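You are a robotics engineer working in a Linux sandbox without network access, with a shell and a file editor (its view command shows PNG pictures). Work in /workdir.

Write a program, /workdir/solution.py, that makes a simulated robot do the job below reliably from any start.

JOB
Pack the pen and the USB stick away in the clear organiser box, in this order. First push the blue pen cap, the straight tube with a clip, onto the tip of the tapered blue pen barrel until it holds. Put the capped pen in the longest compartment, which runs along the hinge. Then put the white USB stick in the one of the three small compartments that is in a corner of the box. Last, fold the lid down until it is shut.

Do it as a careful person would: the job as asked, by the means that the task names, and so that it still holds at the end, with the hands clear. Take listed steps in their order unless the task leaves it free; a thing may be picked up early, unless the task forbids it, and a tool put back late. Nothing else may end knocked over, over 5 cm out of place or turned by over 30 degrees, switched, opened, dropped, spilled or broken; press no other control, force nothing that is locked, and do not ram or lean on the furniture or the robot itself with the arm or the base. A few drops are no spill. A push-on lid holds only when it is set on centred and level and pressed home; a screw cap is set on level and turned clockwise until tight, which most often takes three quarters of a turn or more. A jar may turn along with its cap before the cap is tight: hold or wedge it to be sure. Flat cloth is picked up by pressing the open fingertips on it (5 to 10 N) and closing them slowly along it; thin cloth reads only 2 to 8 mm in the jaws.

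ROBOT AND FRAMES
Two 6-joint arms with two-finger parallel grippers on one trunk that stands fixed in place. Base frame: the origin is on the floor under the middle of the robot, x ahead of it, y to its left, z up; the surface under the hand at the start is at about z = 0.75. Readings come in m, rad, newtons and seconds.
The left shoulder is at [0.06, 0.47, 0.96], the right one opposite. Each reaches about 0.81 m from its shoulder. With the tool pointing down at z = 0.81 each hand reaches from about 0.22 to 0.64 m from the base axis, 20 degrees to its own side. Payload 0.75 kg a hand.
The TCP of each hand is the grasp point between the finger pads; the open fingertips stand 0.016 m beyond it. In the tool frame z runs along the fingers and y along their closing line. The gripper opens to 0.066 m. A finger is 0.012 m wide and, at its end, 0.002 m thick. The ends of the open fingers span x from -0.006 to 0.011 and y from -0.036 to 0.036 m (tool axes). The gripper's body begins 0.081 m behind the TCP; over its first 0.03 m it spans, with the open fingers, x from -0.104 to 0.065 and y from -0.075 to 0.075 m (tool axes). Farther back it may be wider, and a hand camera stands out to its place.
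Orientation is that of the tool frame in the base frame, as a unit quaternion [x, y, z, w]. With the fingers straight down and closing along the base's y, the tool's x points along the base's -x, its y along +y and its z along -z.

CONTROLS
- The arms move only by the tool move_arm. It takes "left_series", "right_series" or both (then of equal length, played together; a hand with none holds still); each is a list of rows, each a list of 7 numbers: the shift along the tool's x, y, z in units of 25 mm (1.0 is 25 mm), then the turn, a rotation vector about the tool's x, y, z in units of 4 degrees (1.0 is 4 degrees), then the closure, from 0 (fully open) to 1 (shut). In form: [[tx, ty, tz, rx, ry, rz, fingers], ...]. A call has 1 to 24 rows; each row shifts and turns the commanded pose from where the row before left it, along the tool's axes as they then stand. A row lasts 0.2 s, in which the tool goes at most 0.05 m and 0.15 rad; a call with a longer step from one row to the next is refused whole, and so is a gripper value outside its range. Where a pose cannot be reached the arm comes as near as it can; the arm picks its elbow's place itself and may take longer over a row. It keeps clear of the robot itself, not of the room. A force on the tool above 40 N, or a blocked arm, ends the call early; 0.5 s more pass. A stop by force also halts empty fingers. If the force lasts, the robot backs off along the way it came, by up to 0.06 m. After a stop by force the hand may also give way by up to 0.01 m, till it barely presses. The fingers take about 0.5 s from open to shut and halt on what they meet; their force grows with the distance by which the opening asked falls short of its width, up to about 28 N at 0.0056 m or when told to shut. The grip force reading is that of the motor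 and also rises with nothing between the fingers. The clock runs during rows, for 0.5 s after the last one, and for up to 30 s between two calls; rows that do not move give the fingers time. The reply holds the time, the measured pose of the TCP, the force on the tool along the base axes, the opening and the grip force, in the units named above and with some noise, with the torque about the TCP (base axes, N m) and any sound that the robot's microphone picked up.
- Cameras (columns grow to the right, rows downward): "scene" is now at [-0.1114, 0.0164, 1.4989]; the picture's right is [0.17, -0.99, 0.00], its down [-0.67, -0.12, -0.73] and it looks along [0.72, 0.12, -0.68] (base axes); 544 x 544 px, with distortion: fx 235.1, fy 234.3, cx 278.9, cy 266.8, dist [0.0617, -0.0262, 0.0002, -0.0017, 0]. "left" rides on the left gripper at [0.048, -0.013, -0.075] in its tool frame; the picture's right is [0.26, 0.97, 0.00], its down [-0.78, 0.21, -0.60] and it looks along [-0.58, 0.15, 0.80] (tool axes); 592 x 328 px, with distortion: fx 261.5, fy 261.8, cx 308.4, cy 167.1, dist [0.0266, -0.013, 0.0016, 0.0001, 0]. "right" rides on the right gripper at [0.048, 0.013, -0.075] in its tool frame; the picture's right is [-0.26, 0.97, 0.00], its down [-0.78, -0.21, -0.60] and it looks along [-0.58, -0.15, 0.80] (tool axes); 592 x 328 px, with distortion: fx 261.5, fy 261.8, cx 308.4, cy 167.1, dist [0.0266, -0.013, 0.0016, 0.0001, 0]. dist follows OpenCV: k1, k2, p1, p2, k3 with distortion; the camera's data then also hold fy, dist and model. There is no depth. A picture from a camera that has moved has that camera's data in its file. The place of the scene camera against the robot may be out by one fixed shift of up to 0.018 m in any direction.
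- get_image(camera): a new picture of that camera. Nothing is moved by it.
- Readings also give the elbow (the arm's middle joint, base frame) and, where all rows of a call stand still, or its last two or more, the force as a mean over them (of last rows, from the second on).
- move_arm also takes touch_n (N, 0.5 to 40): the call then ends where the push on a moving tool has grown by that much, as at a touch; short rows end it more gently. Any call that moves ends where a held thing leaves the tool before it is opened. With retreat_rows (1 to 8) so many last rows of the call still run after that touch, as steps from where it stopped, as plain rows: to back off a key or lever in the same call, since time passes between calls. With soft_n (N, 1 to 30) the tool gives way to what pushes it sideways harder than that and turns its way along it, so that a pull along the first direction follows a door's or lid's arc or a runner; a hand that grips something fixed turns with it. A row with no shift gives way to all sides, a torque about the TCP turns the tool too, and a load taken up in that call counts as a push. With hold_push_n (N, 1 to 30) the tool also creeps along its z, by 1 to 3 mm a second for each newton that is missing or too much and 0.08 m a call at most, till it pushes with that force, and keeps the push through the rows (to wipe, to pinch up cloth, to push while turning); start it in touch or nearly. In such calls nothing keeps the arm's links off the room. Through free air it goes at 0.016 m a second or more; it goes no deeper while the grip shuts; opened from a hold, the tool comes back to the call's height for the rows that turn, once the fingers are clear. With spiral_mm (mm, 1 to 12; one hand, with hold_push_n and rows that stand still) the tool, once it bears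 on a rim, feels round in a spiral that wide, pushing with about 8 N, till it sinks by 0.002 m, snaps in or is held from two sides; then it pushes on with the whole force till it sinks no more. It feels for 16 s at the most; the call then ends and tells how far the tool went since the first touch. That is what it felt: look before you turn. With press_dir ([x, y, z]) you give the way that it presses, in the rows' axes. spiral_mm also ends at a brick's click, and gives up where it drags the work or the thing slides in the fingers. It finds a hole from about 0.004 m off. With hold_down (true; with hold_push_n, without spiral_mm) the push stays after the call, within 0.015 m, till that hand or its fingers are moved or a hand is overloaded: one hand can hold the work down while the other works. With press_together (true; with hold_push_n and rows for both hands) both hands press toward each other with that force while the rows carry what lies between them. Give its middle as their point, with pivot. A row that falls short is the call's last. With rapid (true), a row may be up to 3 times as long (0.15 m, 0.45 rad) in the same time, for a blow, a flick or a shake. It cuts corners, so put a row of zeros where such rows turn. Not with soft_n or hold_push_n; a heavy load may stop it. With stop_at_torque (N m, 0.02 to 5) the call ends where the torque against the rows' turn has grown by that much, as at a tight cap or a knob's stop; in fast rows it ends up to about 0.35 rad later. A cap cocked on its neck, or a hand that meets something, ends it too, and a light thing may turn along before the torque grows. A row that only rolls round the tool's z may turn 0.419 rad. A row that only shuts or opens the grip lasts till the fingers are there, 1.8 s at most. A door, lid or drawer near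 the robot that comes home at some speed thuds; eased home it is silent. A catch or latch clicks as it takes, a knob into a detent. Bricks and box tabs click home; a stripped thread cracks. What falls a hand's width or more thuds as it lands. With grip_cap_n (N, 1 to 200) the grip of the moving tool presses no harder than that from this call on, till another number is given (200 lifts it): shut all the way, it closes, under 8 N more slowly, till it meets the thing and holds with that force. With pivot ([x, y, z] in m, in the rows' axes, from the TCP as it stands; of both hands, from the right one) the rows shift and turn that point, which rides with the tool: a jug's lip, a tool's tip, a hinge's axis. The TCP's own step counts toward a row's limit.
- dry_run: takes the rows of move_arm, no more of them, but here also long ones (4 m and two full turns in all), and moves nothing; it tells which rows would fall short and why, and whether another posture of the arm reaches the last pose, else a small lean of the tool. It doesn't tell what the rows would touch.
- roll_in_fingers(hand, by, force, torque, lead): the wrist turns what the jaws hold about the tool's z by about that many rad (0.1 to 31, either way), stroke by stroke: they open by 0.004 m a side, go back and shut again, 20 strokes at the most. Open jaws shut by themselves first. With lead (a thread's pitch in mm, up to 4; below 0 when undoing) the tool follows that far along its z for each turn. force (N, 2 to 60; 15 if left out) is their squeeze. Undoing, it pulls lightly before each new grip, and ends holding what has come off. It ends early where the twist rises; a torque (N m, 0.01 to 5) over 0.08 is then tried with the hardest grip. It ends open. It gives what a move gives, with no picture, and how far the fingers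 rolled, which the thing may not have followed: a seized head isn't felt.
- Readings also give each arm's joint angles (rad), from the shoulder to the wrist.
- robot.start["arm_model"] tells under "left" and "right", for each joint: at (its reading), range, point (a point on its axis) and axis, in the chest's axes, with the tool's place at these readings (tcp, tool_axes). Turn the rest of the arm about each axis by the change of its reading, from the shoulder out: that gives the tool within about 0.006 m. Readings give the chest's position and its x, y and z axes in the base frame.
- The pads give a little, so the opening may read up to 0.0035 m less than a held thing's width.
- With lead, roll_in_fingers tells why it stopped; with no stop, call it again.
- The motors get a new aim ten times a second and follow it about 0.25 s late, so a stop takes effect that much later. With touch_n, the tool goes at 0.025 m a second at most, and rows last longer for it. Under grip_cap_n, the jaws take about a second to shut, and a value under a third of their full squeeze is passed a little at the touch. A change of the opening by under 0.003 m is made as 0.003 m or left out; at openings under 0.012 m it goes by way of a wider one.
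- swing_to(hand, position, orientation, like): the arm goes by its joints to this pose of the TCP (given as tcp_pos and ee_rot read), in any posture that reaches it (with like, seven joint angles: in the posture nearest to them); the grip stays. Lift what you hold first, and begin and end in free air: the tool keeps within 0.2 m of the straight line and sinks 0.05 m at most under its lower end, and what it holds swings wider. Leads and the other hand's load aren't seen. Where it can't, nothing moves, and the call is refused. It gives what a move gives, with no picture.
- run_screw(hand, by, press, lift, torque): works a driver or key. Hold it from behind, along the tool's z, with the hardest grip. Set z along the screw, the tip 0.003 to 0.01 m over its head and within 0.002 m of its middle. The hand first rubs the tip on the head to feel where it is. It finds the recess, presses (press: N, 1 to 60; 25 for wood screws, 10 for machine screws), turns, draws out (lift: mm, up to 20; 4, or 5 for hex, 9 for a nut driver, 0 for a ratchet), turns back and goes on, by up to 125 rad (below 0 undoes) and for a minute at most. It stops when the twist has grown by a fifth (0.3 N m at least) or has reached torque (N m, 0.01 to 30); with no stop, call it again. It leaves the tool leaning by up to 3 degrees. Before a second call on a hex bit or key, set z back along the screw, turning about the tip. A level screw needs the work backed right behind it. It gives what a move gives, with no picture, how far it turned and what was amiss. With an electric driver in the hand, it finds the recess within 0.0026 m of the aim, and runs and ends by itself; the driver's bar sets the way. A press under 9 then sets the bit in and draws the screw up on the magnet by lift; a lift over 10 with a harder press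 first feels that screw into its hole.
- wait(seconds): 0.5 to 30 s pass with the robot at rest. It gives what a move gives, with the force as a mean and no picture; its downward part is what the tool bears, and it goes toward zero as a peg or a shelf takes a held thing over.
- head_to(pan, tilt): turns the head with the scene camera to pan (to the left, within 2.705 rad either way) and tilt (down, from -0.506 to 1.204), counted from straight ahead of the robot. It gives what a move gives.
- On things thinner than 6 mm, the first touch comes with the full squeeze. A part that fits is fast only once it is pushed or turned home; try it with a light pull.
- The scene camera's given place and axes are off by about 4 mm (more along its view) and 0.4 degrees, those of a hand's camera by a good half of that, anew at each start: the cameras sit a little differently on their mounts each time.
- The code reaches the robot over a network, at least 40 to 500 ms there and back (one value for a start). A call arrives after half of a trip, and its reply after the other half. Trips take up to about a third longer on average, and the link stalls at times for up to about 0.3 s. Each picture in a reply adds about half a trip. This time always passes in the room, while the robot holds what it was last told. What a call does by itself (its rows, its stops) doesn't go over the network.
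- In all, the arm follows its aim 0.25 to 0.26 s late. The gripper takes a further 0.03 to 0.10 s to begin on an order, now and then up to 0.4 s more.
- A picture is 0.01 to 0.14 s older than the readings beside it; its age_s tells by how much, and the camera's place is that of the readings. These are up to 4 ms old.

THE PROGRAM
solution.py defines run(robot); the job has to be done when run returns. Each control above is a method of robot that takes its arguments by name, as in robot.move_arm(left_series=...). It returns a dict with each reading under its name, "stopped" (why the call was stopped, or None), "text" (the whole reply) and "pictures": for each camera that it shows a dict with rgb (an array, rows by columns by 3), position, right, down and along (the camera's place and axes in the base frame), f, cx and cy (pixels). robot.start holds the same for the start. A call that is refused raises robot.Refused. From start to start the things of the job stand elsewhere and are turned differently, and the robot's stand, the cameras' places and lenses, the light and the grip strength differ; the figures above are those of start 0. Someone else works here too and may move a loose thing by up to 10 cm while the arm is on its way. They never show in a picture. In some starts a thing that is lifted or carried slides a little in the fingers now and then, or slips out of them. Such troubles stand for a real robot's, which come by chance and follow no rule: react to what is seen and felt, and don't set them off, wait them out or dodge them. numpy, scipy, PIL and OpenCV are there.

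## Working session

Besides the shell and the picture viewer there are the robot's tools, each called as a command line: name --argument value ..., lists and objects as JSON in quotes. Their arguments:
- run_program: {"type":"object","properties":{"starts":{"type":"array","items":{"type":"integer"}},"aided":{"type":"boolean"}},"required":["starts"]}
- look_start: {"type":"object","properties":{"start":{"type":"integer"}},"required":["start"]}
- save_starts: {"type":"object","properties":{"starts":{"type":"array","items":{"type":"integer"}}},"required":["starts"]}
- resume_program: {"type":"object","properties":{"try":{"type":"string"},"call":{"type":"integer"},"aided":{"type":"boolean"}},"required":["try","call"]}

Start 0 reads:
t: 0.0
left_tcp_pos: [0.2576, 0.1338, 1.1126]
left_ee_rot: [0.001, 1.0, 0.004, -0.002]
left_ft_force: [-0.2, 0.6, 0.2]
left_torque: [-0.03, 0.02, 0.01]
left_opening: 0.066
left_grip_force: 0.2
left_joint angles: [1.04, 0.133, 0.0, 1.229, 0.0, 1.791, 1.038]
left_elbow: [0.11, 0.3851, 1.2501]
right_tcp_pos: [0.2688, -0.1089, 1.112]
right_ee_rot: [0.0, 1.0, -0.004, -0.002]
right_ft_force: [0.3, -0.5, -0.9]
right_torque: [-0.05, -0.01, 0.0]
right_opening: 0.066
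right_grip_force: 0.0
right_joint angles: [1.047, 0.237, 0.0, 1.086, 0.0, 1.829, 1.045]
right_elbow: [0.124, -0.3591, 1.238]
chest position: [0.0, 0.0001, 0.9599]
chest axes: [[1.0, 0.0, 0.0], [0.0, 1.0, 0.0], [0.0, 0.0, 1.0]]
head pan, tilt: [0.171, 0.749]
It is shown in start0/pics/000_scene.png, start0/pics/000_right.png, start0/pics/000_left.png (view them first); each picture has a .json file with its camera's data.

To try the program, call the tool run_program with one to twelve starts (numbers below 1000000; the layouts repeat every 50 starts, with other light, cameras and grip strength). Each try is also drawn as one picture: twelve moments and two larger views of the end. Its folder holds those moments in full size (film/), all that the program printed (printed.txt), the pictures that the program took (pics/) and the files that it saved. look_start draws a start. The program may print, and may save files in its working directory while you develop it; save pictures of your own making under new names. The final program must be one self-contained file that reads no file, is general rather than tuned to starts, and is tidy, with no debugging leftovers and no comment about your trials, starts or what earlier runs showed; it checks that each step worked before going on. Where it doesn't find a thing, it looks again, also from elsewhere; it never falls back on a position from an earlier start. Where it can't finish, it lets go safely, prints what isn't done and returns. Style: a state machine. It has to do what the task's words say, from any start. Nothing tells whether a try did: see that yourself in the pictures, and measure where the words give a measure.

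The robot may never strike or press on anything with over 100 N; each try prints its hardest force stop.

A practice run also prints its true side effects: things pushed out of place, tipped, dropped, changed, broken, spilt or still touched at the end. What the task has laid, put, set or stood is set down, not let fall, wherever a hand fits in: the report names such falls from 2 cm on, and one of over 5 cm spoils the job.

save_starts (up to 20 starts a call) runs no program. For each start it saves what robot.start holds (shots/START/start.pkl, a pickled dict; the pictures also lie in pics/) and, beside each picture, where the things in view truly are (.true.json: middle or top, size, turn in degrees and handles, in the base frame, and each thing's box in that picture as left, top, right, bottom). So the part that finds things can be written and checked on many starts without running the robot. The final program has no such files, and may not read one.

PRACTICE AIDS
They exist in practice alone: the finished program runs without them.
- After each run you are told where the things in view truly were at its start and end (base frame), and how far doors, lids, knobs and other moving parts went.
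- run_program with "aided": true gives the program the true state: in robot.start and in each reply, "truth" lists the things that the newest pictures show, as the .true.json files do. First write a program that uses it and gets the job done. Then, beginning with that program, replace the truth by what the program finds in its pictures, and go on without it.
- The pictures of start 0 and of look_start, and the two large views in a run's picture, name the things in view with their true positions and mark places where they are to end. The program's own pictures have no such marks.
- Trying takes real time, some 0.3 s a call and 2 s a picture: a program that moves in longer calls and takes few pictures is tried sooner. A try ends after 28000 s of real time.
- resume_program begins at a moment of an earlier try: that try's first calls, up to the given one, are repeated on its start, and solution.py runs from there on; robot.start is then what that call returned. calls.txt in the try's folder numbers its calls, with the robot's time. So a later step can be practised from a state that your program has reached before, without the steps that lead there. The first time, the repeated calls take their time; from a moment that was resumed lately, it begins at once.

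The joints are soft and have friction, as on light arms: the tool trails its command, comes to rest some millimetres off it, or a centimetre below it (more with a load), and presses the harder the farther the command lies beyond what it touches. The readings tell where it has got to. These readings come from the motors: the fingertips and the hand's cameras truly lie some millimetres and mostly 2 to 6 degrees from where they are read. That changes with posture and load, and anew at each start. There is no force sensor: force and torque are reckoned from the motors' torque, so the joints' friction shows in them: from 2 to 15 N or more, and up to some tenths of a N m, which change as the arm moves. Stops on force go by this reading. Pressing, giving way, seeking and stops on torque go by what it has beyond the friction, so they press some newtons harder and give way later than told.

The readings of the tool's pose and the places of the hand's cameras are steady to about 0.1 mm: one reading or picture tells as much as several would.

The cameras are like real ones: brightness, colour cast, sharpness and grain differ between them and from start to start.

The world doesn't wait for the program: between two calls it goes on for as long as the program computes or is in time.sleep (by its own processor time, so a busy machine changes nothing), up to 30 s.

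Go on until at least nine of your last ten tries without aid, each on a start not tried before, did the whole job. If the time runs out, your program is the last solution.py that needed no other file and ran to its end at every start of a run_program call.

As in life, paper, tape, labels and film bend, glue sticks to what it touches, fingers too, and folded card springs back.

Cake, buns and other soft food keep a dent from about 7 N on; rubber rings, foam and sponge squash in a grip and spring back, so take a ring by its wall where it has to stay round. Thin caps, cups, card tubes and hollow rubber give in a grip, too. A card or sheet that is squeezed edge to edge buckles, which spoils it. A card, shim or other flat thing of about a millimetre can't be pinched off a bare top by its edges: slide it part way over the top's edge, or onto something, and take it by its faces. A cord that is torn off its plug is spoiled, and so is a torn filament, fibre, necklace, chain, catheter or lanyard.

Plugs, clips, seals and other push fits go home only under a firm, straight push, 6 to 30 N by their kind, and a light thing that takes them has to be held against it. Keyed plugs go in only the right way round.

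```bash
cd /workdir; ls -laR . | head -50; cat start0/pics/*.json; nproc; free -g; python3 -c "import numpy, scipy, cv2, PIL; print(numpy.__version__, scipy.__version__, cv2.__version__, PIL.__version__)"; pip list 2>/dev/null
```

```text
.:
total 16
drwxr-xr-x  4 agent agent 4096 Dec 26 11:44 .
drwxr-xr-x 22 root  root  4096 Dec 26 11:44 ..
drwxr-xr-x  2 agent agent 4096 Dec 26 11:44 pics
drwxr-xr-x  3 agent agent 4096 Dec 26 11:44 start0

./pics:
total 8
drwxr-xr-x 2 agent agent 4096 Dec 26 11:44 .
drwxr-xr-x 4 agent agent 4096 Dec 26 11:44 ..

./start0:
total 12
drwxr-xr-x 3 agent agent 4096 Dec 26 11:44 .
drwxr-xr-x 4 agent agent 4096 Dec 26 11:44 ..
drwxr-xr-x 2 agent agent 4096 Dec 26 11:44 pics

./start0/pics:
total 876
drwxr-xr-x 2 agent agent   4096 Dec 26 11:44 .
drwxr-xr-x 3 agent agent   4096 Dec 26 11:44 ..
-rw-r--r-- 1 agent agent    273 Jan  1  1970 000_left.json
-rw-r--r-- 1 agent agent 232587 Jan  1  1970 000_left.png
-rw-r--r-- 1 agent agent    278 Jan  1  1970 000_right.json
-rw-r--r-- 1 agent agent 272005 Jan  1  1970 000_right.png
-rw-r--r-- 1 agent agent    276 Jan  1  1970 000_scene.json
-rw-r--r-- 1 agent agent 367777 Jan  1  1970 000_scene.png
{"position": [0.2108, 0.1208, 1.1889], "right": [-0.256, 0.9667, 0.0101], "down": [0.778, 0.1997, 0.5957], "along": [0.5737, 0.1604, -0.8032], "f": 261.5, "cx": 308.4, "cy": 167.1, "fy": 261.8, "dist": [0.0266, -0.013, 0.0016, 0.0001, 0], "model": "radial", "age_s": 0.111}{"position": [0.2223, -0.0956, 1.1868], "right": [0.2551, 0.9669, -0.0082], "down": [0.7782, -0.2003, 0.5953], "along": [0.5739, -0.1582, -0.8035], "f": 261.5, "cx": 308.4, "cy": 167.1, "fy": 261.8, "dist": [0.0266, -0.013, 0.0016, 0.0001, 0], "model": "radial", "age_s": 0.087}{"position": [-0.1114, 0.0164, 1.4989], "right": [0.1694, -0.9855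, 0.0], "down": [-0.6715, -0.1154, -0.732], "along": [0.7214, 0.124, -0.6813], "f": 235.1, "cx": 278.9, "cy": 266.8, "fy": 234.3, "dist": [0.0617, -0.0262, 0.0002, -0.0017, 0], "model": "radial", "age_s": 0.108}2
               total        used        free      shared  buff/cache   available
Mem:               3           0           3           0           0           3
Swap:              0           0           0
2.3.5 1.16.1 4.12.0 12.3.0
```

View /workdir/start0/pics/000_scene.png

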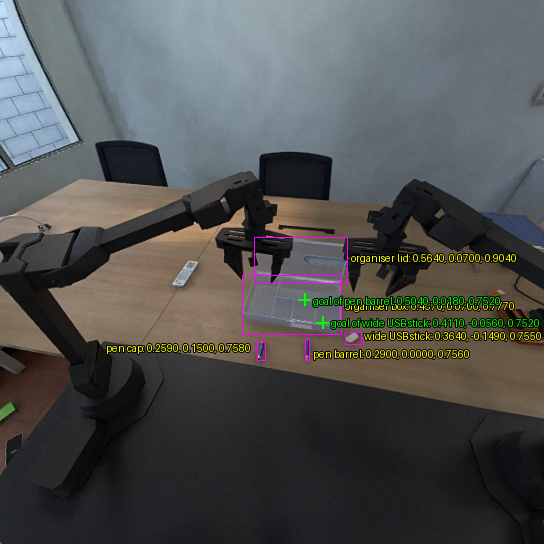

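View /workdir/start0/pics/000_right.png

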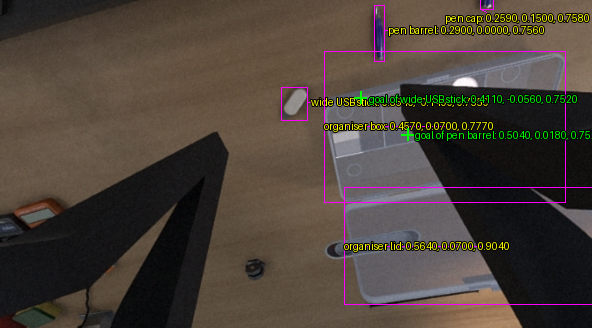

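View /workdir/start0/pics/000_left.png

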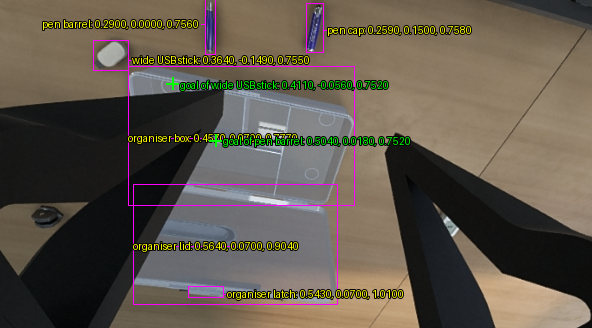

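save_starts --starts '[0,1,2,3,4,5,6,7,8,9,10,11,12,13,14,15,16,17,18,19]'

```text
shots/0: start.pkl, pics/000_scene.true.json, pics/000_right.true.json, pics/000_left.true.json
shots/1: start.pkl, pics/000_scene.true.json, pics/000_right.true.json, pics/000_left.true.json
shots/2: start.pkl, pics/000_scene.true.json, pics/000_right.true.json, pics/000_left.true.json
shots/3: start.pkl, pics/000_scene.true.json, pics/000_right.true.json, pics/000_left.true.json
shots/4: start.pkl, pics/000_scene.true.json, pics/000_right.true.json, pics/000_left.true.json
shots/5: start.pkl, pics/000_scene.true.json, pics/000_right.true.json, pics/000_left.true.json
shots/6: start.pkl, pics/000_scene.true.json, pics/000_right.true.json, pics/000_left.true.json
shots/7: start.pkl, pics/000_scene.true.json, pics/000_right.true.json, pics/000_left.true.json
shots/8: start.pkl, pics/000_scene.true.json, pics/000_right.true.json, pics/000_left.true.json
shots/9: start.pkl, pics/000_scene.true.json, pics/000_right.true.json, pics/000_left.true.json
shots/10: start.pkl, pics/000_scene.true.json, pics/000_right.true.json, pics/000_left.true.json
shots/11: start.pkl, pics/000_scene.true.json, pics/000_right.true.json, pics/000_left.true.json
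shots/12: start.pkl, pics/000_scene.true.json, pics/000_right.true.json, pics/000_left.true.json
shots/13: start.pkl, pics/000_scene.true.json, pics/000_right.true.json, pics/000_left.true.json
shots/14: start.pkl, pics/000_scene.true.json, pics/000_right.true.json, pics/000_left.true.json
shots/15: start.pkl, pics/000_scene.true.json, pics/000_right.true.json, pics/000_left.true.json
shots/16: start.pkl, pics/000_scene.true.json, pics/000_right.true.json, pics/000_left.true.json
shots/17: start.pkl, pics/000_scene.true.json, pics/000_right.true.json, pics/000_left.true.json
shots/18: start.pkl, pics/000_scene.true.json, pics/000_right.true.json, pics/000_left.true.json
shots/19: start.pkl, pics/000_scene.true.json, pics/000_right.true.json, pics/000_left.true.json
```

```bash
cd /workdir; ls -R shots/0; cat shots/0/pics/000_scene.true.json; echo; cat shots/0/pics/000_left.true.json; echo; python3 -c "
import pickle,pprint
d=pickle.load(open('shots/0/start.pkl','rb'))
for k,v in d.items():
    if k=='pictures':
        for c,p in v.items(): print(c,{a:(b if a!='rgb' else b.shape) for a,b in p.items()})
    else: print(k, ':', v)
"
```

```text
shots/0:
pics
start.pkl

shots/0/pics:
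000_left.json
000_left.png
000_left.true.json
000_right.json
000_right.png
000_right.true.json
000_scene.json
000_scene.png
000_scene.true.json
{"time_s": 0.0, "things": [{"name": "pen barrel", "centre": [0.29, 0.0, 0.756], "size": [0.012, 0.012, 0.076], "yaw": -90.0, "tilt": 90, "foot_top_z": [0.75, 0.762], "box": [305, 339, 309, 360]}, {"name": "organiser's long back compartment", "top": [0.504, 0.018, 0.752], "size": [0.231, 0.096], "yaw": -90.0}, {"name": "wide USB stick", "centre": [0.364, -0.149, 0.755], "size": [0.061, 0.024, 0.011], "yaw": -48.0, "tilt": 0, "foot_top_z": [0.75, 0.761], "box": [345, 332, 361, 344]}, {"name": "organiser's right small compartment", "top": [0.411, -0.056, 0.752], "size": [0.082, 0.086], "yaw": -90.0}, {"name": "organiser lid", "centre": [0.564, 0.07, 0.904], "handles": [[0.549, 0.036, 1.004]], "moves": "turns", "axis": [0.0, 1.0, 0.0], "pivot": [0.561, 0.07, 0.803], "now": 86.0, "shut_open": [0.0, 191.0], "box": [254, 237, 347, 283]}, {"name": "organiser latch", "centre": [0.543, 0.07, 1.01], "handles": [[0.537, 0.07, 1.013]], "moves": "turns", "axis": [0.0, 1.0, 0.0], "pivot": [0.552, 0.07, 1.006], "now": 26.0, "shut_open": [0.0, 80.0]}, {"name": "pen cap", "centre": [0.259, 0.15, 0.758], "size": [0.014, 0.016, 0.062], "yaw": -90.0, "tilt": 90, "foot_top_z": [0.75, 0.766], "box": [257, 341, 265, 360]}, {"name": "organiser box", "centre": [0.457, 0.07, 0.777], "size": [0.341, 0.196, 0.055], "yaw": -90.0, "tilt": 0, "foot_top_z": [0.75, 0.805], "box": [242, 275, 341, 334]}]}
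{"time_s": 0.0, "things": [{"name": "pen barrel", "centre": [0.29, 0.0, 0.756], "size": [0.012, 0.012, 0.076], "yaw": -90.0, "tilt": 90, "foot_top_z": [0.75, 0.762], "box": [205, -4, 215, 54]}, {"name": "organiser's long back compartment", "top": [0.504, 0.018, 0.752], "size": [0.231, 0.096], "yaw": -90.0}, {"name": "wide USB stick", "centre": [0.364, -0.149, 0.755], "size": [0.061, 0.024, 0.011], "yaw": -48.0, "tilt": 0, "foot_top_z": [0.75, 0.761], "box": [93, 40, 128, 70]}, {"name": "organiser's right small compartment", "top": [0.411, -0.056, 0.752], "size": [0.082, 0.086], "yaw": -90.0}, {"name": "organiser lid", "centre": [0.564, 0.07, 0.904], "handles": [[0.549, 0.036, 1.004]], "moves": "turns", "axis": [0.0, 1.0, 0.0], "pivot": [0.561, 0.07, 0.803], "now": 86.0, "shut_open": [0.0, 191.0], "box": [133, 184, 337, 304]}, {"name": "organiser latch", "centre": [0.543, 0.07, 1.01], "handles": [[0.537, 0.07, 1.013]], "moves": "turns", "axis": [0.0, 1.0, 0.0], "pivot": [0.552, 0.07, 1.006], "now": 26.0, "shut_open": [0.0, 80.0], "box": [188, 286, 223, 297]}, {"name": "pen cap", "centre": [0.259, 0.15, 0.758], "size": [0.014, 0.016, 0.062], "yaw": -90.0, "tilt": 90, "foot_top_z": [0.75, 0.766], "box": [306, 3, 323, 52]}, {"name": "organiser box", "centre": [0.457, 0.07, 0.777], "size": [0.341, 0.196, 0.055], "yaw": -90.0, "tilt": 0, "foot_top_z": [0.75, 0.805], "box": [128, 66, 354, 205]}]}
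stopped : None
text : t: 0.0
left_tcp_pos: [0.2576, 0.1338, 1.1126]
left_ee_rot: [0.001, 1.0, 0.004, -0.002]
left_ft_force: [-0.2, 0.6, 0.2]
left_torque: [-0.03, 0.02, 0.01]
left_opening: 0.066
left_grip_force: 0.2
left_joint angles: [1.04, 0.133, 0.0, 1.229, 0.0, 1.791, 1.038]
left_elbow: [0.11, 0.3851, 1.2501]
right_tcp_pos: [0.2688, -0.1089, 1.112]
right_ee_rot: [0.0, 1.0, -0.004, -0.002]
right_ft_force: [0.3, -0.5, -0.9]
right_torque: [-0.05, -0.01, 0.0]
right_opening: 0.066
right_grip_force: 0.0
right_joint angles: [1.047, 0.237, 0.0, 1.086, 0.0, 1.829, 1.045]
right_elbow: [0.124, -0.3591, 1.238]
chest position: [0.0, 0.0001, 0.9599]
chest axes: [[1.0, 0.0, 0.0], [0.0, 1.0, 0.0], [0.0, 0.0, 1.0]]
head pan, tilt: [0.171, 0.749]
t : 0.0
left_tcp_pos : [0.2576, 0.1338, 1.1126]
left_ee_rot : [0.001, 1.0, 0.004, -0.002]
left_ft_force : [-0.2, 0.6, 0.2]
left_torque : [-0.03, 0.02, 0.01]
left_opening : 0.066
left_grip_force : 0.2
left_joint angles : [1.04, 0.133, 0.0, 1.229, 0.0, 1.791, 1.038]
left_elbow : [0.11, 0.3851, 1.2501]
right_tcp_pos : [0.2688, -0.1089, 1.112]
right_ee_rot : [0.0, 1.0, -0.004, -0.002]
right_ft_force : [0.3, -0.5, -0.9]
right_torque : [-0.05, -0.01, 0.0]
right_opening : 0.066
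right_grip_force : 0.0
right_joint angles : [1.047, 0.237, 0.0, 1.086, 0.0, 1.829, 1.045]
right_elbow : [0.124, -0.3591, 1.238]
chest position : [0.0, 0.0001, 0.9599]
chest axes : [[1.0, 0.0, 0.0], [0.0, 1.0, 0.0], [0.0, 0.0, 1.0]]
head pan, tilt : [0.171, 0.749]
scene {'position': array([-0.1114,  0.0164,  1.4989]), 'right': array([ 0.1694, -0.9855,  0.    ]), 'down': array([-0.6715, -0.1154, -0.732 ]), 'along': array([ 0.7214,  0.124 , -0.6813]), 'f': 235.1, 'cx': 278.9, 'cy': 266.8, 'fy': 234.3, 'dist': array([ 0.0617, -0.0262,  0.0002, -0.0017,  0.    ]), 'model': 'radial', 'age_s': 0.108, 'rgb': (544, 544, 3)}
right {'position': array([ 0.2223, -0.0956,  1.1868]), 'right': array([ 0.2551,  0.9669, -0.0082]), 'down': array([ 0.7782, -0.2003,  0.5953]), 'along': array([ 0.5739, -0.1582, -0.8035]), 'f': 261.5, 'cx': 308.4, 'cy': 167.1, 'fy': 261.8, 'dist': array([ 0.0266, -0.013 ,  0.0016,  0.0001,  0.    ]), 'model': 'radial', 'age_s': 0.087, 'rgb': (328, 592, 3)}
left {'position': array([0.2108, 0.1208, 1.1889]), 'right': array([-0.256 ,  0.9667,  0.0101]), 'down': array([0.778 , 0.1997, 0.5957]), 'along': array([ 0.5737,  0.1604, -0.8032]), 'f': 261.5, 'cx': 308.4, 'cy': 167.1, 'fy': 261.8, 'dist': array([ 0.0266, -0.013 ,  0.0016,  0.0001,  0.    ]), 'model': 'radial', 'age_s': 0.111, 'rgb': (328, 592, 3)}
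arm_model : {'left': {'at': [1.03987, 0.13212, 0.0, 1.22819, -0.00052, 1.79141, 1.03812], 'range': [[-3.05433, 3.05433], [-1.81514, 1.22173], [0.0, 0.0], [0.03491, 3.10669], [-3.05433, 3.05433], [-1.8326, 2.19911], [-3.05433, 3.05433]], 'point': [[0.06, 0.47, -0.048], [0.06, 0.47, 0.0], [0.06, 0.47, 0.0], [0.1099, 0.385, 0.2895], [0.2089, 0.2163, 0.3313], [0.2585, 0.132, 0.3522], [0.258, 0.1329, 0.2475]], 'axis': [[0.0, 0.0, -1.0], [0.8624, 0.5063, 0.0], [0.0, 0.0, 0.0], [0.8624, 0.5063, 0.0], [-0.4951, 0.8433, -0.2089], [0.8623, 0.5064, 0.0005], [0.0047, -0.009, 0.9999]], 'slides': [False, False, False, False, False, False, False], 'tcp': [0.2576, 0.1338, 0.1525], 'tool_axes': [[-1.0, 0.0009, 0.0039], [0.0009, 1.0, 0.009], [-0.0039, 0.009, -1.0]]}, 'right': {'at': [1.0465, 0.23684, 0.0, 1.0849, 0.00017, 1.82911, 1.04598], 'range': [[-3.05433, 3.05433], [-1.81514, 1.22173], [0.0, 0.0], [0.03491, 3.10669], [-3.05433, 3.05433], [-1.8326, 2.19911], [-3.05433, 3.05433]], 'point': [[0.06, -0.47, -0.0481], [0.06, -0.47, 0.0], [0.06, -0.47, 0.0], [0.1242, -0.3589, 0.2776], [0.2213, -0.1911, 0.3269], [0.2698, -0.1072, 0.3515], [0.2693, -0.1081, 0.2468]], 'axis': [[0.0, 0.0, 1.0], [-0.8657, 0.5006, 0.0], [0.0, 0.0, 0.0], [-0.8657, 0.5006, 0.0], [0.4852, 0.839, 0.2464], [-0.8657, 0.5006, 0.0001], [-0.0048, -0.008, -1.0]], 'slides': [False, False, False, False, False, False, False], 'tcp': [0.2689, -0.1088, 0.1518], 'tool_axes': [[-1.0, 0.0002, 0.004], [0.0002, 1.0, -0.008], [-0.004, -0.008, -1.0]]}}
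```

save_starts --starts '[20,21,22,23,24,25,26,27,28,29]'

```text
shots/20: start.pkl, pics/000_scene.true.json, pics/000_right.true.json, pics/000_left.true.json
shots/21: start.pkl, pics/000_scene.true.json, pics/000_right.true.json, pics/000_left.true.json
shots/22: start.pkl, pics/000_scene.true.json, pics/000_right.true.json, pics/000_left.true.json
shots/23: start.pkl, pics/000_scene.true.json, pics/000_right.true.json, pics/000_left.true.json
shots/24: start.pkl, pics/000_scene.true.json, pics/000_right.true.json, pics/000_left.true.json
shots/25: start.pkl, pics/000_scene.true.json, pics/000_right.true.json, pics/000_left.true.json
shots/26: start.pkl, pics/000_scene.true.json, pics/000_right.true.json, pics/000_left.true.json
shots/27: start.pkl, pics/000_scene.true.json, pics/000_right.true.json, pics/000_left.true.json
shots/28: start.pkl, pics/000_scene.true.json, pics/000_right.true.json, pics/000_left.true.json
shots/29: start.pkl, pics/000_scene.true.json, pics/000_right.true.json, pics/000_left.true.json
```

```bash
cd /workdir; cat > tab.py <<'E'
import json,pickle,sys
for s in range(30):
    d=pickle.load(open(f'shots/{s}/start.pkl','rb'))
    T={}
    for c in ['scene','left','right']:
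        for t in json.load(open(f'shots/{s}/pics/000_{c}.true.json'))['things']: T[t['name']]=t
    print(s, 'L',d['left_tcp_pos'],'R',d['right_tcp_pos'], 'sh',d['arm_model']['left']['point'][1], d['chest position'], d['pictures']['scene']['position'], d['pictures']['scene']['f'],d['pictures']['left']['f'],d['pictures']['left']['rgb'].shape)
    for n,t in sorted(T.items()):
        print('    ',n, t.get('centre',t.get('top')), t.get('size',''), t.get('yaw',''), t.get('now',''), t.get('pivot',''), t.get('axis',''))
E
python3 tab.py | head -135
```

```text
0 L [0.2576, 0.1338, 1.1126] R [0.2688, -0.1089, 1.112] sh [0.06, 0.47, 0.0] [0.0, 0.0001, 0.9599] [-0.1114  0.0164  1.4989] 235.1 261.5 (328, 592, 3)
     organiser box [0.457, 0.07, 0.777] [0.341, 0.196, 0.055] -90.0   
     organiser latch [0.543, 0.07, 1.01]   26.0 [0.552, 0.07, 1.006] [0.0, 1.0, 0.0]
     organiser lid [0.564, 0.07, 0.904]   86.0 [0.561, 0.07, 0.803] [0.0, 1.0, 0.0]
     organiser's long back compartment [0.504, 0.018, 0.752] [0.231, 0.096] -90.0   
     organiser's right small compartment [0.411, -0.056, 0.752] [0.082, 0.086] -90.0   
     pen barrel [0.29, 0.0, 0.756] [0.012, 0.012, 0.076] -90.0   
     pen cap [0.259, 0.15, 0.758] [0.014, 0.016, 0.062] -90.0   
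     wide USB stick [0.364, -0.149, 0.755] [0.061, 0.024, 0.011] -48.0   
1 L [0.2747, 0.0932, 1.1116] R [0.3122, -0.1685, 1.1412] sh [0.06, 0.47, 0.0] [-0.0, 0.0001, 0.96] [-0.1266 -0.0042  1.4771] 245.0 261.5 (328, 592, 3)
     organiser box [0.457, 0.07, 0.777] [0.341, 0.196, 0.055] -90.0   
     organiser latch [0.543, 0.07, 1.01]   26.0 [0.552, 0.07, 1.006] [0.0, 1.0, 0.0]
     organiser lid [0.564, 0.07, 0.904]   86.0 [0.561, 0.07, 0.803] [0.0, 1.0, 0.0]
     organiser's long back compartment [0.504, 0.018, 0.752] [0.231, 0.096] -90.0   
     organiser's right small compartment [0.411, -0.056, 0.752] [0.082, 0.086] -90.0   
     pen barrel [0.29, 0.0, 0.756] [0.012, 0.012, 0.076] -90.0   
     pen cap [0.259, 0.15, 0.758] [0.014, 0.016, 0.062] -90.0   
     wide USB stick [0.37, -0.248, 0.755] [0.061, 0.024, 0.011] -55.0   
2 L [0.31, 0.1726, 1.1486] R [0.2594, -0.1299, 1.1124] sh [0.06, 0.47, 0.0] [0.0, 0.0, 0.9599] [-0.1284  0.0135  1.4763] 234.8 261.5 (328, 592, 3)
     organiser box [0.457, 0.07, 0.777] [0.341, 0.196, 0.055] -90.0   
     organiser latch [0.543, 0.07, 1.01]   26.0 [0.552, 0.07, 1.006] [0.0, 1.0, 0.0]
     organiser lid [0.564, 0.07, 0.904]   86.0 [0.561, 0.07, 0.803] [0.0, 1.0, 0.0]
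     organiser's long back compartment [0.504, 0.018, 0.752] [0.231, 0.096] -90.0   
     organiser's right small compartment [0.411, -0.056, 0.752] [0.082, 0.086] -90.0   
     pen barrel [0.29, 0.0, 0.756] [0.012, 0.012, 0.076] -90.0   
     pen cap [0.259, 0.15, 0.758] [0.014, 0.016, 0.062] -90.0   
     wide USB stick [0.276, -0.175, 0.755] [0.061, 0.024, 0.011] -149.0   
3 L [0.2748, 0.0943, 1.1118] R [0.2724, -0.0997, 1.1329] sh [0.06, 0.47, 0.0] [-0.0, 0.0, 0.96] [-0.1102  0.0232  1.5034] 234.8 261.5 (328, 592, 3)
     organiser box [0.457, 0.07, 0.777] [0.341, 0.196, 0.055] -90.0   
     organiser latch [0.543, 0.07, 1.01]   26.0 [0.552, 0.07, 1.006] [0.0, 1.0, 0.0]
     organiser lid [0.564, 0.07, 0.904]   86.0 [0.561, 0.07, 0.803] [0.0, 1.0, 0.0]
     organiser's long back compartment [0.504, 0.018, 0.752] [0.231, 0.096] -90.0   
     organiser's right small compartment [0.411, -0.056, 0.752] [0.082, 0.086] -90.0   
     pen barrel [0.29, 0.0, 0.756] [0.012, 0.012, 0.076] -90.0   
     pen cap [0.259, 0.15, 0.758] [0.014, 0.016, 0.062] -90.0   
     wide USB stick [0.347, -0.149, 0.755] [0.061, 0.024, 0.011] 31.0   
4 L [0.2979, 0.1921, 1.1124] R [0.2765, -0.0888, 1.1114] sh [0.06, 0.47, 0.0] [-0.0001, 0.0001, 0.96] [-0.117   0.0083  1.4888] 248.9 261.5 (328, 592, 3)
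     organiser box [0.457, 0.12, 0.777] [0.341, 0.196, 0.055] -90.0   
     organiser latch [0.543, 0.12, 1.01]   26.0 [0.552, 0.12, 1.006] [0.0, 1.0, 0.0]
     organiser lid [0.564, 0.12, 0.904]   86.0 [0.561, 0.12, 0.803] [0.0, 1.0, 0.0]
     organiser's long back compartment [0.504, 0.068, 0.752] [0.231, 0.096] -90.0   
     organiser's right small compartment [0.411, -0.006, 0.752] [0.082, 0.086] -90.0   
     pen barrel [0.29, 0.05, 0.756] [0.012, 0.012, 0.076] -90.0   
     pen cap [0.259, 0.2, 0.758] [0.014, 0.016, 0.062] -90.0   
     wide USB stick [0.395, -0.116, 0.755] [0.061, 0.024, 0.011] 65.0   
5 L [0.2666, 0.1154, 1.1118] R [0.3082, -0.1748, 1.1125] sh [0.06, 0.47, 0.0] [0.0, -0.0, 0.9601] [-0.1231 -0.0107  1.4815] 278.9 261.5 (328, 592, 3)
     organiser box [0.457, 0.07, 0.777] [0.341, 0.196, 0.055] -90.0   
     organiser latch [0.543, 0.07, 1.01]   26.0 [0.552, 0.07, 1.006] [0.0, 1.0, 0.0]
     organiser lid [0.564, 0.07, 0.904]   86.0 [0.561, 0.07, 0.803] [0.0, 1.0, 0.0]
     organiser's long back compartment [0.504, 0.018, 0.752] [0.231, 0.096] -90.0   
     organiser's right small compartment [0.411, -0.056, 0.752] [0.082, 0.086] -90.0   
     pen barrel [0.29, 0.0, 0.756] [0.012, 0.012, 0.076] -90.0   
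     pen cap [0.259, 0.15, 0.758] [0.014, 0.016, 0.062] -90.0   
     wide USB stick [0.306, -0.292, 0.755] [0.061, 0.024, 0.011] 83.0   
6 L [0.2689, 0.1096, 1.1122] R [0.266, -0.1169, 1.112] sh [0.06, 0.47, 0.0] [0.0001, -0.0, 0.96] [-0.108   0.0058  1.5029] 255.2 261.5 (328, 592, 3)
     organiser box [0.507, 0.07, 0.777] [0.341, 0.196, 0.055] -90.0   
     organiser latch [0.593, 0.07, 1.01]   26.0 [0.602, 0.07, 1.006] [0.0, 1.0, 0.0]
     organiser lid [0.614, 0.07, 0.904]   86.0 [0.611, 0.07, 0.803] [0.0, 1.0, 0.0]
     organiser's long back compartment [0.554, 0.018, 0.752] [0.231, 0.096] -90.0   
     organiser's right small compartment [0.461, -0.056, 0.752] [0.082, 0.086] -90.0   
     pen barrel [0.34, 0.0, 0.756] [0.012, 0.012, 0.076] -90.0   
     pen cap [0.309, 0.15, 0.758] [0.014, 0.016, 0.062] -90.0   
     wide USB stick [0.319, -0.062, 0.755] [0.061, 0.024, 0.011] 74.0   
7 L [0.2869, 0.0464, 1.1109] R [0.3049, -0.1804, 1.112] sh [0.06, 0.47, 0.0] [-0.0001, -0.0001, 0.96] [-0.1217 -0.0141  1.4838] 254.7 261.5 (328, 592, 3)
     organiser box [0.457, 0.02, 0.777] [0.341, 0.196, 0.055] -90.0   
     organiser latch [0.543, 0.02, 1.01]   26.0 [0.552, 0.02, 1.006] [0.0, 1.0, 0.0]
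     organiser lid [0.564, 0.02, 0.904]   86.0 [0.561, 0.02, 0.803] [0.0, 1.0, 0.0]
     organiser's long back compartment [0.504, -0.032, 0.752] [0.231, 0.096] -90.0   
     organiser's right small compartment [0.411, -0.106, 0.752] [0.082, 0.086] -90.0   
     pen barrel [0.29, -0.05, 0.756] [0.012, 0.012, 0.076] -90.0   
     pen cap [0.259, 0.1, 0.758] [0.014, 0.016, 0.062] -90.0   
     wide USB stick [0.359, -0.362, 0.755] [0.061, 0.024, 0.011] -154.0   
8 L [0.2843, 0.0603, 1.1115] R [0.3003, -0.188, 1.1127] sh [0.06, 0.47, 0.0] [-0.0, -0.0001, 0.9601] [-0.1118 -0.0206  1.4996] 233.7 261.5 (328, 592, 3)
     organiser box [0.507, 0.02, 0.777] [0.341, 0.196, 0.055] -90.0   
     organiser latch [0.593, 0.02, 1.01]   26.0 [0.602, 0.02, 1.006] [0.0, 1.0, 0.0]
     organiser lid [0.614, 0.02, 0.904]   86.0 [0.611, 0.02, 0.803] [0.0, 1.0, 0.0]
     organiser's long back compartment [0.554, -0.032, 0.752] [0.231, 0.096] -90.0   
     organiser's right small compartment [0.461, -0.106, 0.752] [0.082, 0.086] -90.0   
     pen barrel [0.34, -0.05, 0.756] [0.012, 0.012, 0.076] -90.0   
     pen cap [0.309, 0.1, 0.758] [0.014, 0.016, 0.062] -90.0   
     wide USB stick [0.261, -0.222, 0.755] [0.061, 0.024, 0.011] -25.0   
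9 L [0.2654, 0.1167, 1.1116] R [0.2745, -0.0937, 1.1118] sh [0.06, 0.47, 0.0] [0.0, -0.0001, 0.96] [-0.1238  0.0142  1.4812] 283.1 261.5 (328, 592, 3)
     organiser box [0.457, 0.07, 0.777] [0.341, 0.196, 0.055] -90.0   
     organiser latch [0.543, 0.07, 1.01]   26.0 [0.552, 0.07, 1.006] [0.0, 1.0, 0.0]
     organiser lid [0.564, 0.07, 0.904]   86.0 [0.561, 0.07, 0.803] [0.0, 1.0, 0.0]
     organiser's long back compartment [0.504, 0.018, 0.752] [0.231, 0.096] -90.0   
     organiser's right small compartment [0.411, -0.056, 0.752] [0.082, 0.086] -90.0   
     pen barrel [0.29, 0.0, 0.756] [0.012, 0.012, 0.076] -90.0   
     pen cap [0.259, 0.15, 0.758] [0.014, 0.016, 0.062] -90.0   
     wide USB stick [0.355, -0.152, 0.755] [0.061, 0.024, 0.011] -98.0   
10 L [0.2914, 0.2021, 1.1121] R [0.285, -0.0538, 1.111] sh [0.06, 0.47, 0.0] [-0.0001, -0.0, 0.9599] [-0.1107 -0.01    1.4985] 237.1 261.5 (328, 592, 3)
     organiser box [0.457, 0.12, 0.777] [0.341, 0.196, 0.055] -90.0   
     organiser latch [0.543, 0.12, 1.01]   26.0 [0.552, 0.12, 1.006] [0.0, 1.0, 0.0]
     organiser lid [0.564, 0.12, 0.904]   86.0 [0.561, 0.12, 0.803] [0.0, 1.0, 0.0]
     organiser's long back compartment [0.504, 0.068, 0.752] [0.231, 0.096] -90.0   
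     organiser's right small compartment [0.411, -0.006, 0.752] [0.082, 0.086] -90.0   
     pen barrel [0.29, 0.05, 0.756] [0.012, 0.012, 0.076] -90.0   
     pen cap [0.259, 0.2, 0.758] [0.014, 0.016, 0.062] -90.0   
     wide USB stick [0.396, -0.145, 0.755] [0.061, 0.024, 0.011] -52.0   
11 L [0.2727, 0.0997, 1.1401] R [0.31, -0.1721, 1.1435] sh [0.06, 0.47, 0.0] [-0.0, 0.0, 0.9601] [-0.1177 -0.0151  1.4889] 247.5 261.5 (328, 592, 3)
     organiser box [0.507, 0.02, 0.777] [0.341, 0.196, 0.055] -90.0   
     organiser latch [0.593, 0.02, 1.01]   26.0 [0.602, 0.02, 1.006] [0.0, 1.0, 0.0]
     organiser lid [0.614, 0.02, 0.904]   86.0 [0.611, 0.02, 0.803] [0.0, 1.0, 0.0]
     organiser's right small compartment [0.461, -0.106, 0.752] [0.082, 0.086] -90.0   
     pen barrel [0.34, -0.05, 0.756] [0.012, 0.012, 0.076] -90.0   
     pen cap [0.309, 0.1, 0.758] [0.014, 0.016, 0.062] -90.0   
     wide USB stick [0.265, -0.187, 0.755] [0.061, 0.024, 0.011] -121.0   
12 L [0.2594, 0.1306, 1.1125] R [0.2789, -0.0801, 1.1327] sh [0.06, 0.47, 0.0] [0.0001, -0.0, 0.9599] [-0.1233  0.0162  1.4823] 272.2 261.5 (328, 592, 3)
     organiser box [0.457, 0.12, 0.777] [0.341, 0.196, 0.055] -90.0   
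     organiser latch [0.543, 0.12, 1.01]   26.0 [0.552, 0.12, 1.006] [0.0, 1.0, 0.0]
     organiser lid [0.564, 0.12, 0.904]   86.0 [0.561, 0.12, 0.803] [0.0, 1.0, 0.0]
     organiser's long back compartment [0.504, 0.068, 0.752] [0.231, 0.096] -90.0   
     organiser's right small compartment [0.411, -0.006, 0.752] [0.082, 0.086] -90.0   
     pen barrel [0.29, 0.05, 0.756] [0.012, 0.012, 0.076] -90.0   
     pen cap [0.259, 0.2, 0.758] [0.014, 0.016, 0.062] -90.0   
     wide USB stick [0.323, -0.197, 0.755] [0.061, 0.024, 0.011] 154.0   
13 L [0.2755, 0.09, 1.1115] R [0.2585, -0.1318, 1.1118] sh [0.06, 0.47, 0.0] [-0.0001, -0.0, 0.96] [-0.1205 -0.0089  1.4843] 280.7 261.5 (328, 592, 3)
     organiser box [0.457, 0.02, 0.777] [0.341, 0.196, 0.055] -90.0   
     organiser latch [0.543, 0.02, 1.01]   26.0 [0.552, 0.02, 1.006] [0.0, 1.0, 0.0]
     organiser lid [0.564, 0.02, 0.904]   86.0 [0.561, 0.02, 0.803] [0.0, 1.0, 0.0]
     organiser's long back compartment [0.504, -0.032, 0.752] [0.231, 0.096] -90.0   
     organiser's right small compartment [0.411, -0.106, 0.752] [0.082, 0.086] -90.0   
     pen barrel [0.29, -0.05, 0.756] [0.012, 0.012, 0.076] -90.0   
     pen cap [0.259, 0.1, 0.758] [0.014, 0.016, 0.062] -90.0   
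     wide USB stick [0.355, -0.309, 0.755] [0.061, 0.024, 0.011] -40.0   
14 L [0.2745, 0.0949, 1.1116] R [0.2608, -0.1269, 1.1124] sh [0.06, 0.47, 0.0] [-0.0, -0.0001, 0.96] [-0.1129 -0.0105  1.4951] 267.5 261.5 (328, 592, 3)
     organiser box [0.457, 0.02, 0.777] [0.341, 0.196, 0.055] -90.0   
     organiser latch [0.543, 0.02, 1.01]   26.0 [0.552, 0.02, 1.006] [0.0, 1.0, 0.0]
     organiser lid [0.564, 0.02, 0.904]   86.0 [0.561, 0.02, 0.803] [0.0, 1.0, 0.0]
     organiser's long back compartment [0.504, -0.032, 0.752] [0.231, 0.096] -90.0   
     organiser's right small compartment [0.411, -0.106, 0.752] [0.082, 0.086] -90.0   
     pen barrel [0.29, -0.05, 0.756] [0.012, 0.012, 0.076] -90.0   
     pen cap [0.259, 0.1, 0.758] [0.014, 0.016, 0.062] -90.0   
     wide USB stick [0.314, -0.094, 0.755] [0.061, 0.024, 0.011] 174.0   
15 L [0.2744, 0.094, 1.1115] R [0.2653, -0.118, 1.1428] sh [0.06, 0.47, 0.0] [0.0, -0.0001, 0.96] [-0.125  -0.004   1.4787] 239.5 261.5 (328, 592, 3)
```

```bash
cd /workdir; mkdir -p v; cat > mont.py <<'E'
import pickle,cv2,numpy as np
ims=[]
for s in range(12):
    d=pickle.load(open(f'shots/{s}/start.pkl','rb'))
    im=d['pictures']['scene']['rgb'][180:420,150:430,::-1]
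    im=cv2.resize(im,None,fx=1.7,fy=1.7,interpolation=cv2.INTER_CUBIC)
    cv2.putText(im,str(s),(5,20),0,0.7,(0,255,255),2)
    ims.append(im)
cv2.imwrite('v/m.png',np.vstack([np.hstack(ims[i*4:i*4+4]) for i in range(3)]))
E
python3 mont.py
```

```text
(no output)
```

View /workdir/v/m.png

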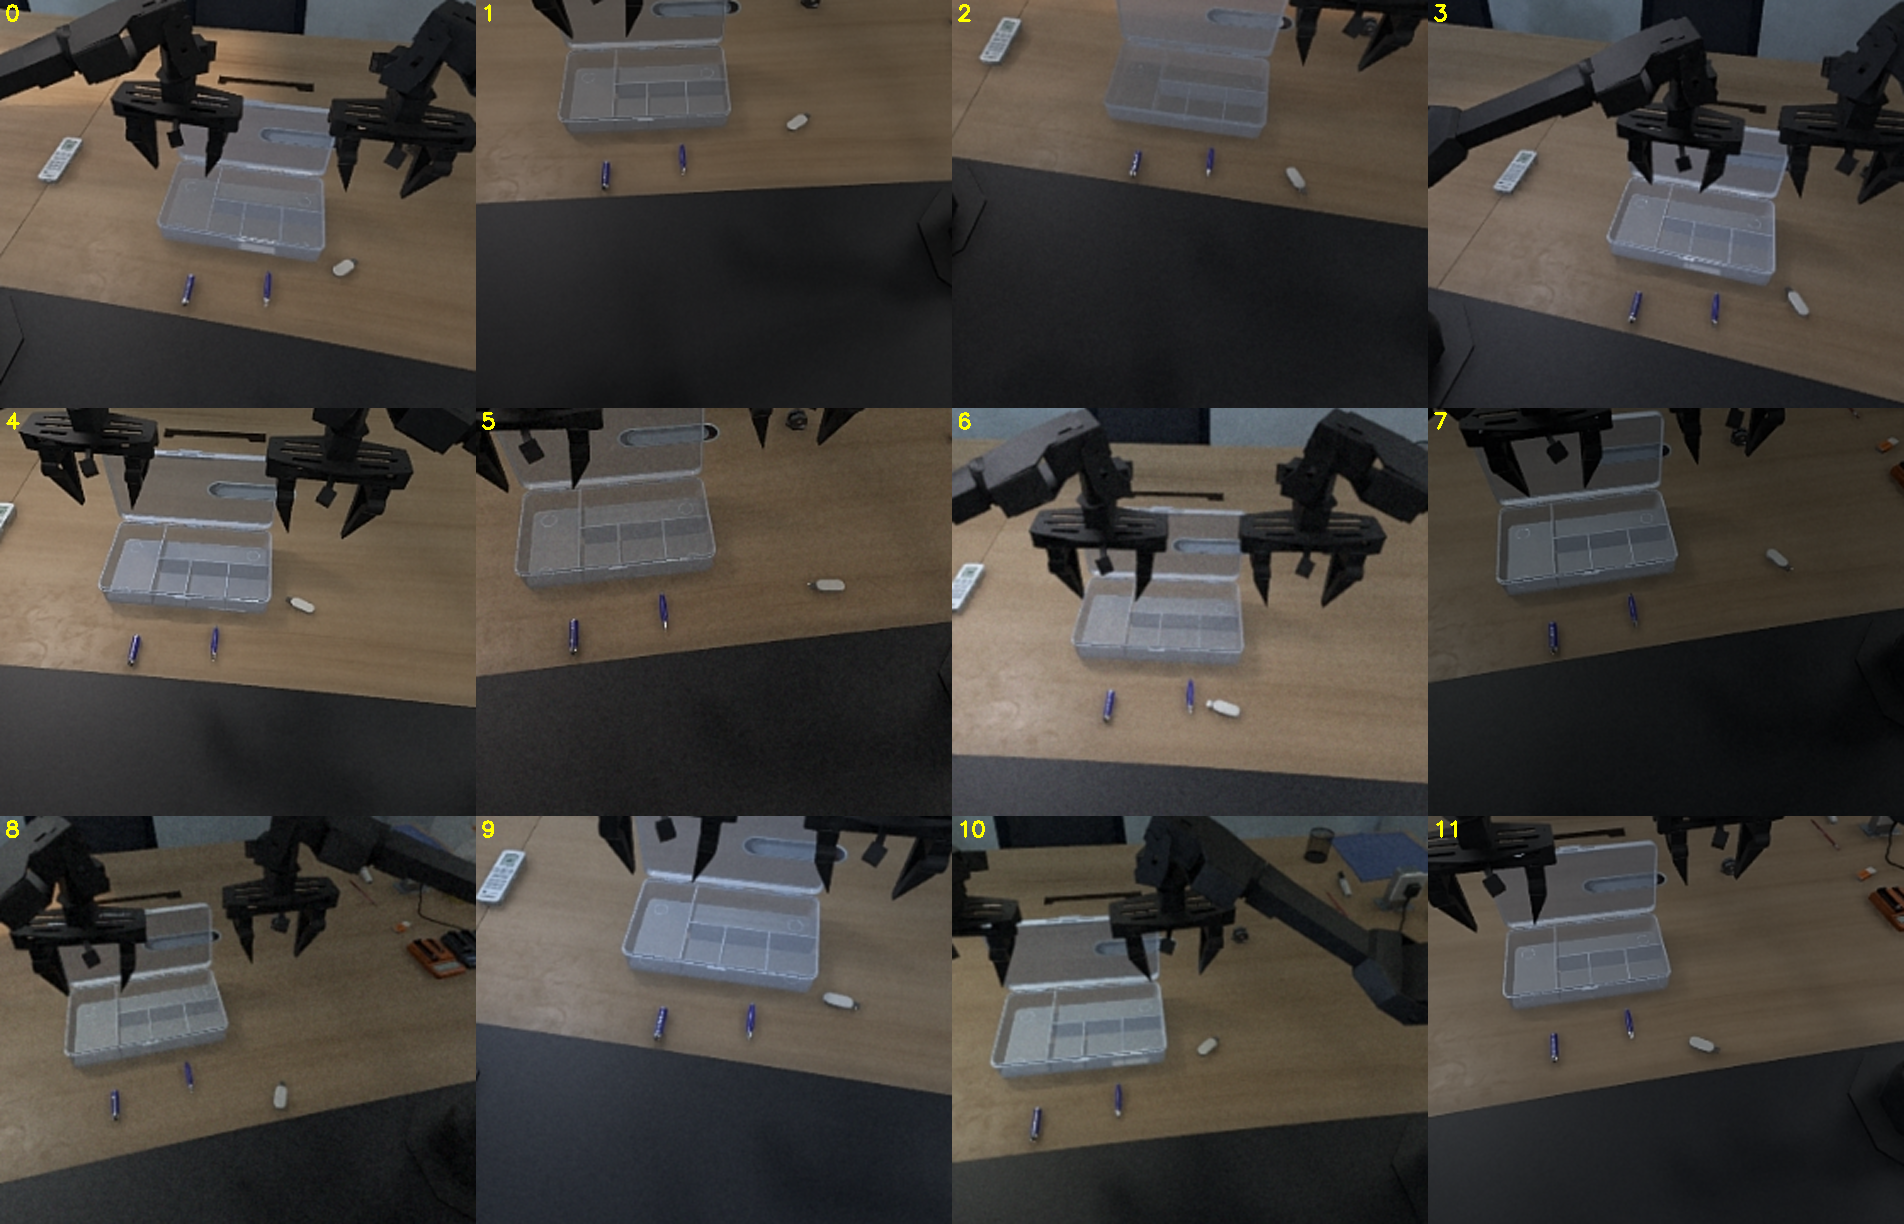

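```bash
cd /workdir; cat > tab.py <<'E'
import json,pickle,sys
for s in range(30):
    d=pickle.load(open(f'shots/{s}/start.pkl','rb'))
    T={}
    for c in ['scene','left','right']:
        for t in json.load(open(f'shots/{s}/pics/000_{c}.true.json'))['things']: T[t['name']]=t
    print(s, *[f"{n[-6:]} {T[n]['centre'][:2]} {T[n].get('yaw',T[n].get('now'))}" for n in ['organiser box','pen barrel','pen cap','wide USB stick','organiser lid'] if n in T], len(T), d['head pan, tilt'])
E
python3 tab.py
python3 - <<'E'
import pickle,cv2,numpy as np
ims=[]
for s in [0,4,6]:
    d=pickle.load(open(f'/workdir/shots/{s}/start.pkl','rb'))
    ims.append(np.hstack([cv2.resize(d['pictures'][c]['rgb'][:,:,::-1],None,fx=1.6,fy=1.6,interpolation=cv2.INTER_CUBIC) for c in ['left','right']]))
cv2.imwrite('/workdir/v/m.png',np.vstack(ims))
E
```

```text
0 er box [0.457, 0.07] -90.0 barrel [0.29, 0.0] -90.0 en cap [0.259, 0.15] -90.0  stick [0.364, -0.149] -48.0 er lid [0.564, 0.07] 86.0 8 [0.171, 0.749]
1 er box [0.457, 0.07] -90.0 barrel [0.29, 0.0] -90.0 en cap [0.259, 0.15] -90.0  stick [0.37, -0.248] -55.0 er lid [0.564, 0.07] 86.0 8 [-0.054, 0.995]
2 er box [0.457, 0.07] -90.0 barrel [0.29, 0.0] -90.0 en cap [0.259, 0.15] -90.0  stick [0.276, -0.175] -149.0 er lid [0.564, 0.07] 86.0 8 [0.169, 1.004]
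3 er box [0.457, 0.07] -90.0 barrel [0.29, 0.0] -90.0 en cap [0.259, 0.15] -90.0  stick [0.347, -0.149] 31.0 er lid [0.564, 0.07] 86.0 8 [0.236, 0.703]
4 er box [0.457, 0.12] -90.0 barrel [0.29, 0.05] -90.0 en cap [0.259, 0.2] -90.0  stick [0.395, -0.116] 65.0 er lid [0.564, 0.12] 86.0 8 [0.093, 0.857]
5 er box [0.457, 0.07] -90.0 barrel [0.29, 0.0] -90.0 en cap [0.259, 0.15] -90.0  stick [0.306, -0.292] 83.0 er lid [0.564, 0.07] 86.0 8 [-0.126, 0.941]
6 er box [0.507, 0.07] -90.0 barrel [0.34, 0.0] -90.0 en cap [0.309, 0.15] -90.0  stick [0.319, -0.062] 74.0 er lid [0.614, 0.07] 86.0 8 [0.058, 0.709]
7 er box [0.457, 0.02] -90.0 barrel [0.29, -0.05] -90.0 en cap [0.259, 0.1] -90.0  stick [0.359, -0.362] -154.0 er lid [0.564, 0.02] 86.0 8 [-0.164, 0.915]
8 er box [0.507, 0.02] -90.0 barrel [0.34, -0.05] -90.0 en cap [0.309, 0.1] -90.0  stick [0.261, -0.222] -25.0 er lid [0.614, 0.02] 86.0 8 [-0.213, 0.742]
9 er box [0.457, 0.07] -90.0 barrel [0.29, 0.0] -90.0 en cap [0.259, 0.15] -90.0  stick [0.355, -0.152] -98.0 er lid [0.564, 0.07] 86.0 8 [0.168, 0.942]
10 er box [0.457, 0.12] -90.0 barrel [0.29, 0.05] -90.0 en cap [0.259, 0.2] -90.0  stick [0.396, -0.145] -52.0 er lid [0.564, 0.12] 86.0 8 [-0.103, 0.754]
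11 er box [0.507, 0.02] -90.0 barrel [0.34, -0.05] -90.0 en cap [0.309, 0.1] -90.0  stick [0.265, -0.187] -121.0 er lid [0.614, 0.02] 86.0 7 [-0.168, 0.857]
12 er box [0.457, 0.12] -90.0 barrel [0.29, 0.05] -90.0 en cap [0.259, 0.2] -90.0  stick [0.323, -0.197] 154.0 er lid [0.564, 0.12] 86.0 8 [0.19, 0.932]
13 er box [0.457, 0.02] -90.0 barrel [0.29, -0.05] -90.0 en cap [0.259, 0.1] -90.0  stick [0.355, -0.309] -40.0 er lid [0.564, 0.02] 86.0 8 [-0.103, 0.908]
14 er box [0.457, 0.02] -90.0 barrel [0.29, -0.05] -90.0 en cap [0.259, 0.1] -90.0  stick [0.314, -0.094] 174.0 er lid [0.564, 0.02] 86.0 8 [-0.112, 0.789]
15 er box [0.507, 0.02] -90.0 barrel [0.34, -0.05] -90.0 en cap [0.309, 0.1] -90.0  stick [0.346, -0.129] -99.0 er lid [0.614, 0.02] 86.0 8 [-0.051, 0.974]
16 er box [0.507, 0.07] -90.0 barrel [0.34, 0.0] -90.0 en cap [0.309, 0.15] -90.0  stick [0.47, -0.269] 66.0 er lid [0.614, 0.07] 86.0 8 [0.019, 0.953]
17 er box [0.457, 0.12] -90.0 barrel [0.29, 0.05] -90.0 en cap [0.259, 0.2] -90.0  stick [0.456, -0.202] -28.0 er lid [0.564, 0.12] 86.0 8 [-0.072, 0.791]
18 er box [0.457, 0.12] -90.0 barrel [0.29, 0.05] -90.0 en cap [0.259, 0.2] -90.0  stick [0.477, -0.156] -177.0 er lid [0.564, 0.12] 86.0 8 [0.105, 0.864]
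19 er box [0.457, 0.02] -90.0 barrel [0.29, -0.05] -90.0 en cap [0.259, 0.1] -90.0  stick [0.475, -0.202] -109.0 er lid [0.564, 0.02] 86.0 8 [0.103, 0.742]
20 er box [0.457, 0.07] -90.0 barrel [0.29, 0.0] -90.0 en cap [0.259, 0.15] -90.0  stick [0.32, -0.267] 15.0 er lid [0.564, 0.07] 86.0 8 [-0.117, 0.843]
21 er box [0.457, 0.07] -90.0 barrel [0.29, 0.0] -90.0 en cap [0.259, 0.15] -90.0  stick [0.417, -0.296] 132.0 er lid [0.564, 0.07] 86.0 8 [0.073, 0.782]
22 er box [0.457, 0.07] -90.0 barrel [0.29, 0.0] -90.0 en cap [0.259, 0.15] -90.0  stick [0.481, -0.213] 50.0 er lid [0.564, 0.07] 86.0 8 [0.002, 0.901]
23 er box [0.457, 0.07] -90.0 barrel [0.29, 0.0] -90.0 en cap [0.259, 0.15] -90.0  stick [0.336, -0.262] -36.0 er lid [0.564, 0.07] 86.0 8 [0.047, 0.84]
24 er box [0.457, 0.07] -90.0 barrel [0.29, 0.0] -90.0 en cap [0.259, 0.15] -90.0  stick [0.305, -0.112] -5.0 er lid [0.564, 0.07] 86.0 8 [-0.052, 0.761]
25 er box [0.457, 0.07] -90.0 barrel [0.29, 0.0] -90.0 en cap [0.259, 0.15] -90.0  stick [0.461, -0.176] 117.0 er lid [0.564, 0.07] 86.0 8 [-0.084, 0.881]
26 er box [0.457, 0.02] -90.0 barrel [0.29, -0.05] -90.0 en cap [0.259, 0.1] -90.0  stick [0.249, -0.316] 150.0 er lid [0.564, 0.02] 86.0 8 [-0.265, 0.773]
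27 er box [0.457, 0.07] -90.0 barrel [0.29, 0.0] -90.0 en cap [0.259, 0.15] -90.0  stick [0.391, -0.214] -60.0 er lid [0.564, 0.07] 86.0 8 [0.005, 0.927]
28 er box [0.507, 0.07] -90.0 barrel [0.34, 0.0] -90.0 en cap [0.309, 0.15] -90.0  stick [0.363, -0.081] 6.0 er lid [0.614, 0.07] 86.0 8 [-0.106, 0.808]
29 er box [0.457, 0.02] -90.0 barrel [0.29, -0.05] -90.0 en cap [0.259, 0.1] -90.0  stick [0.345, -0.289] 142.0 er lid [0.564, 0.02] 86.0 8 [-0.124, 0.794]
```

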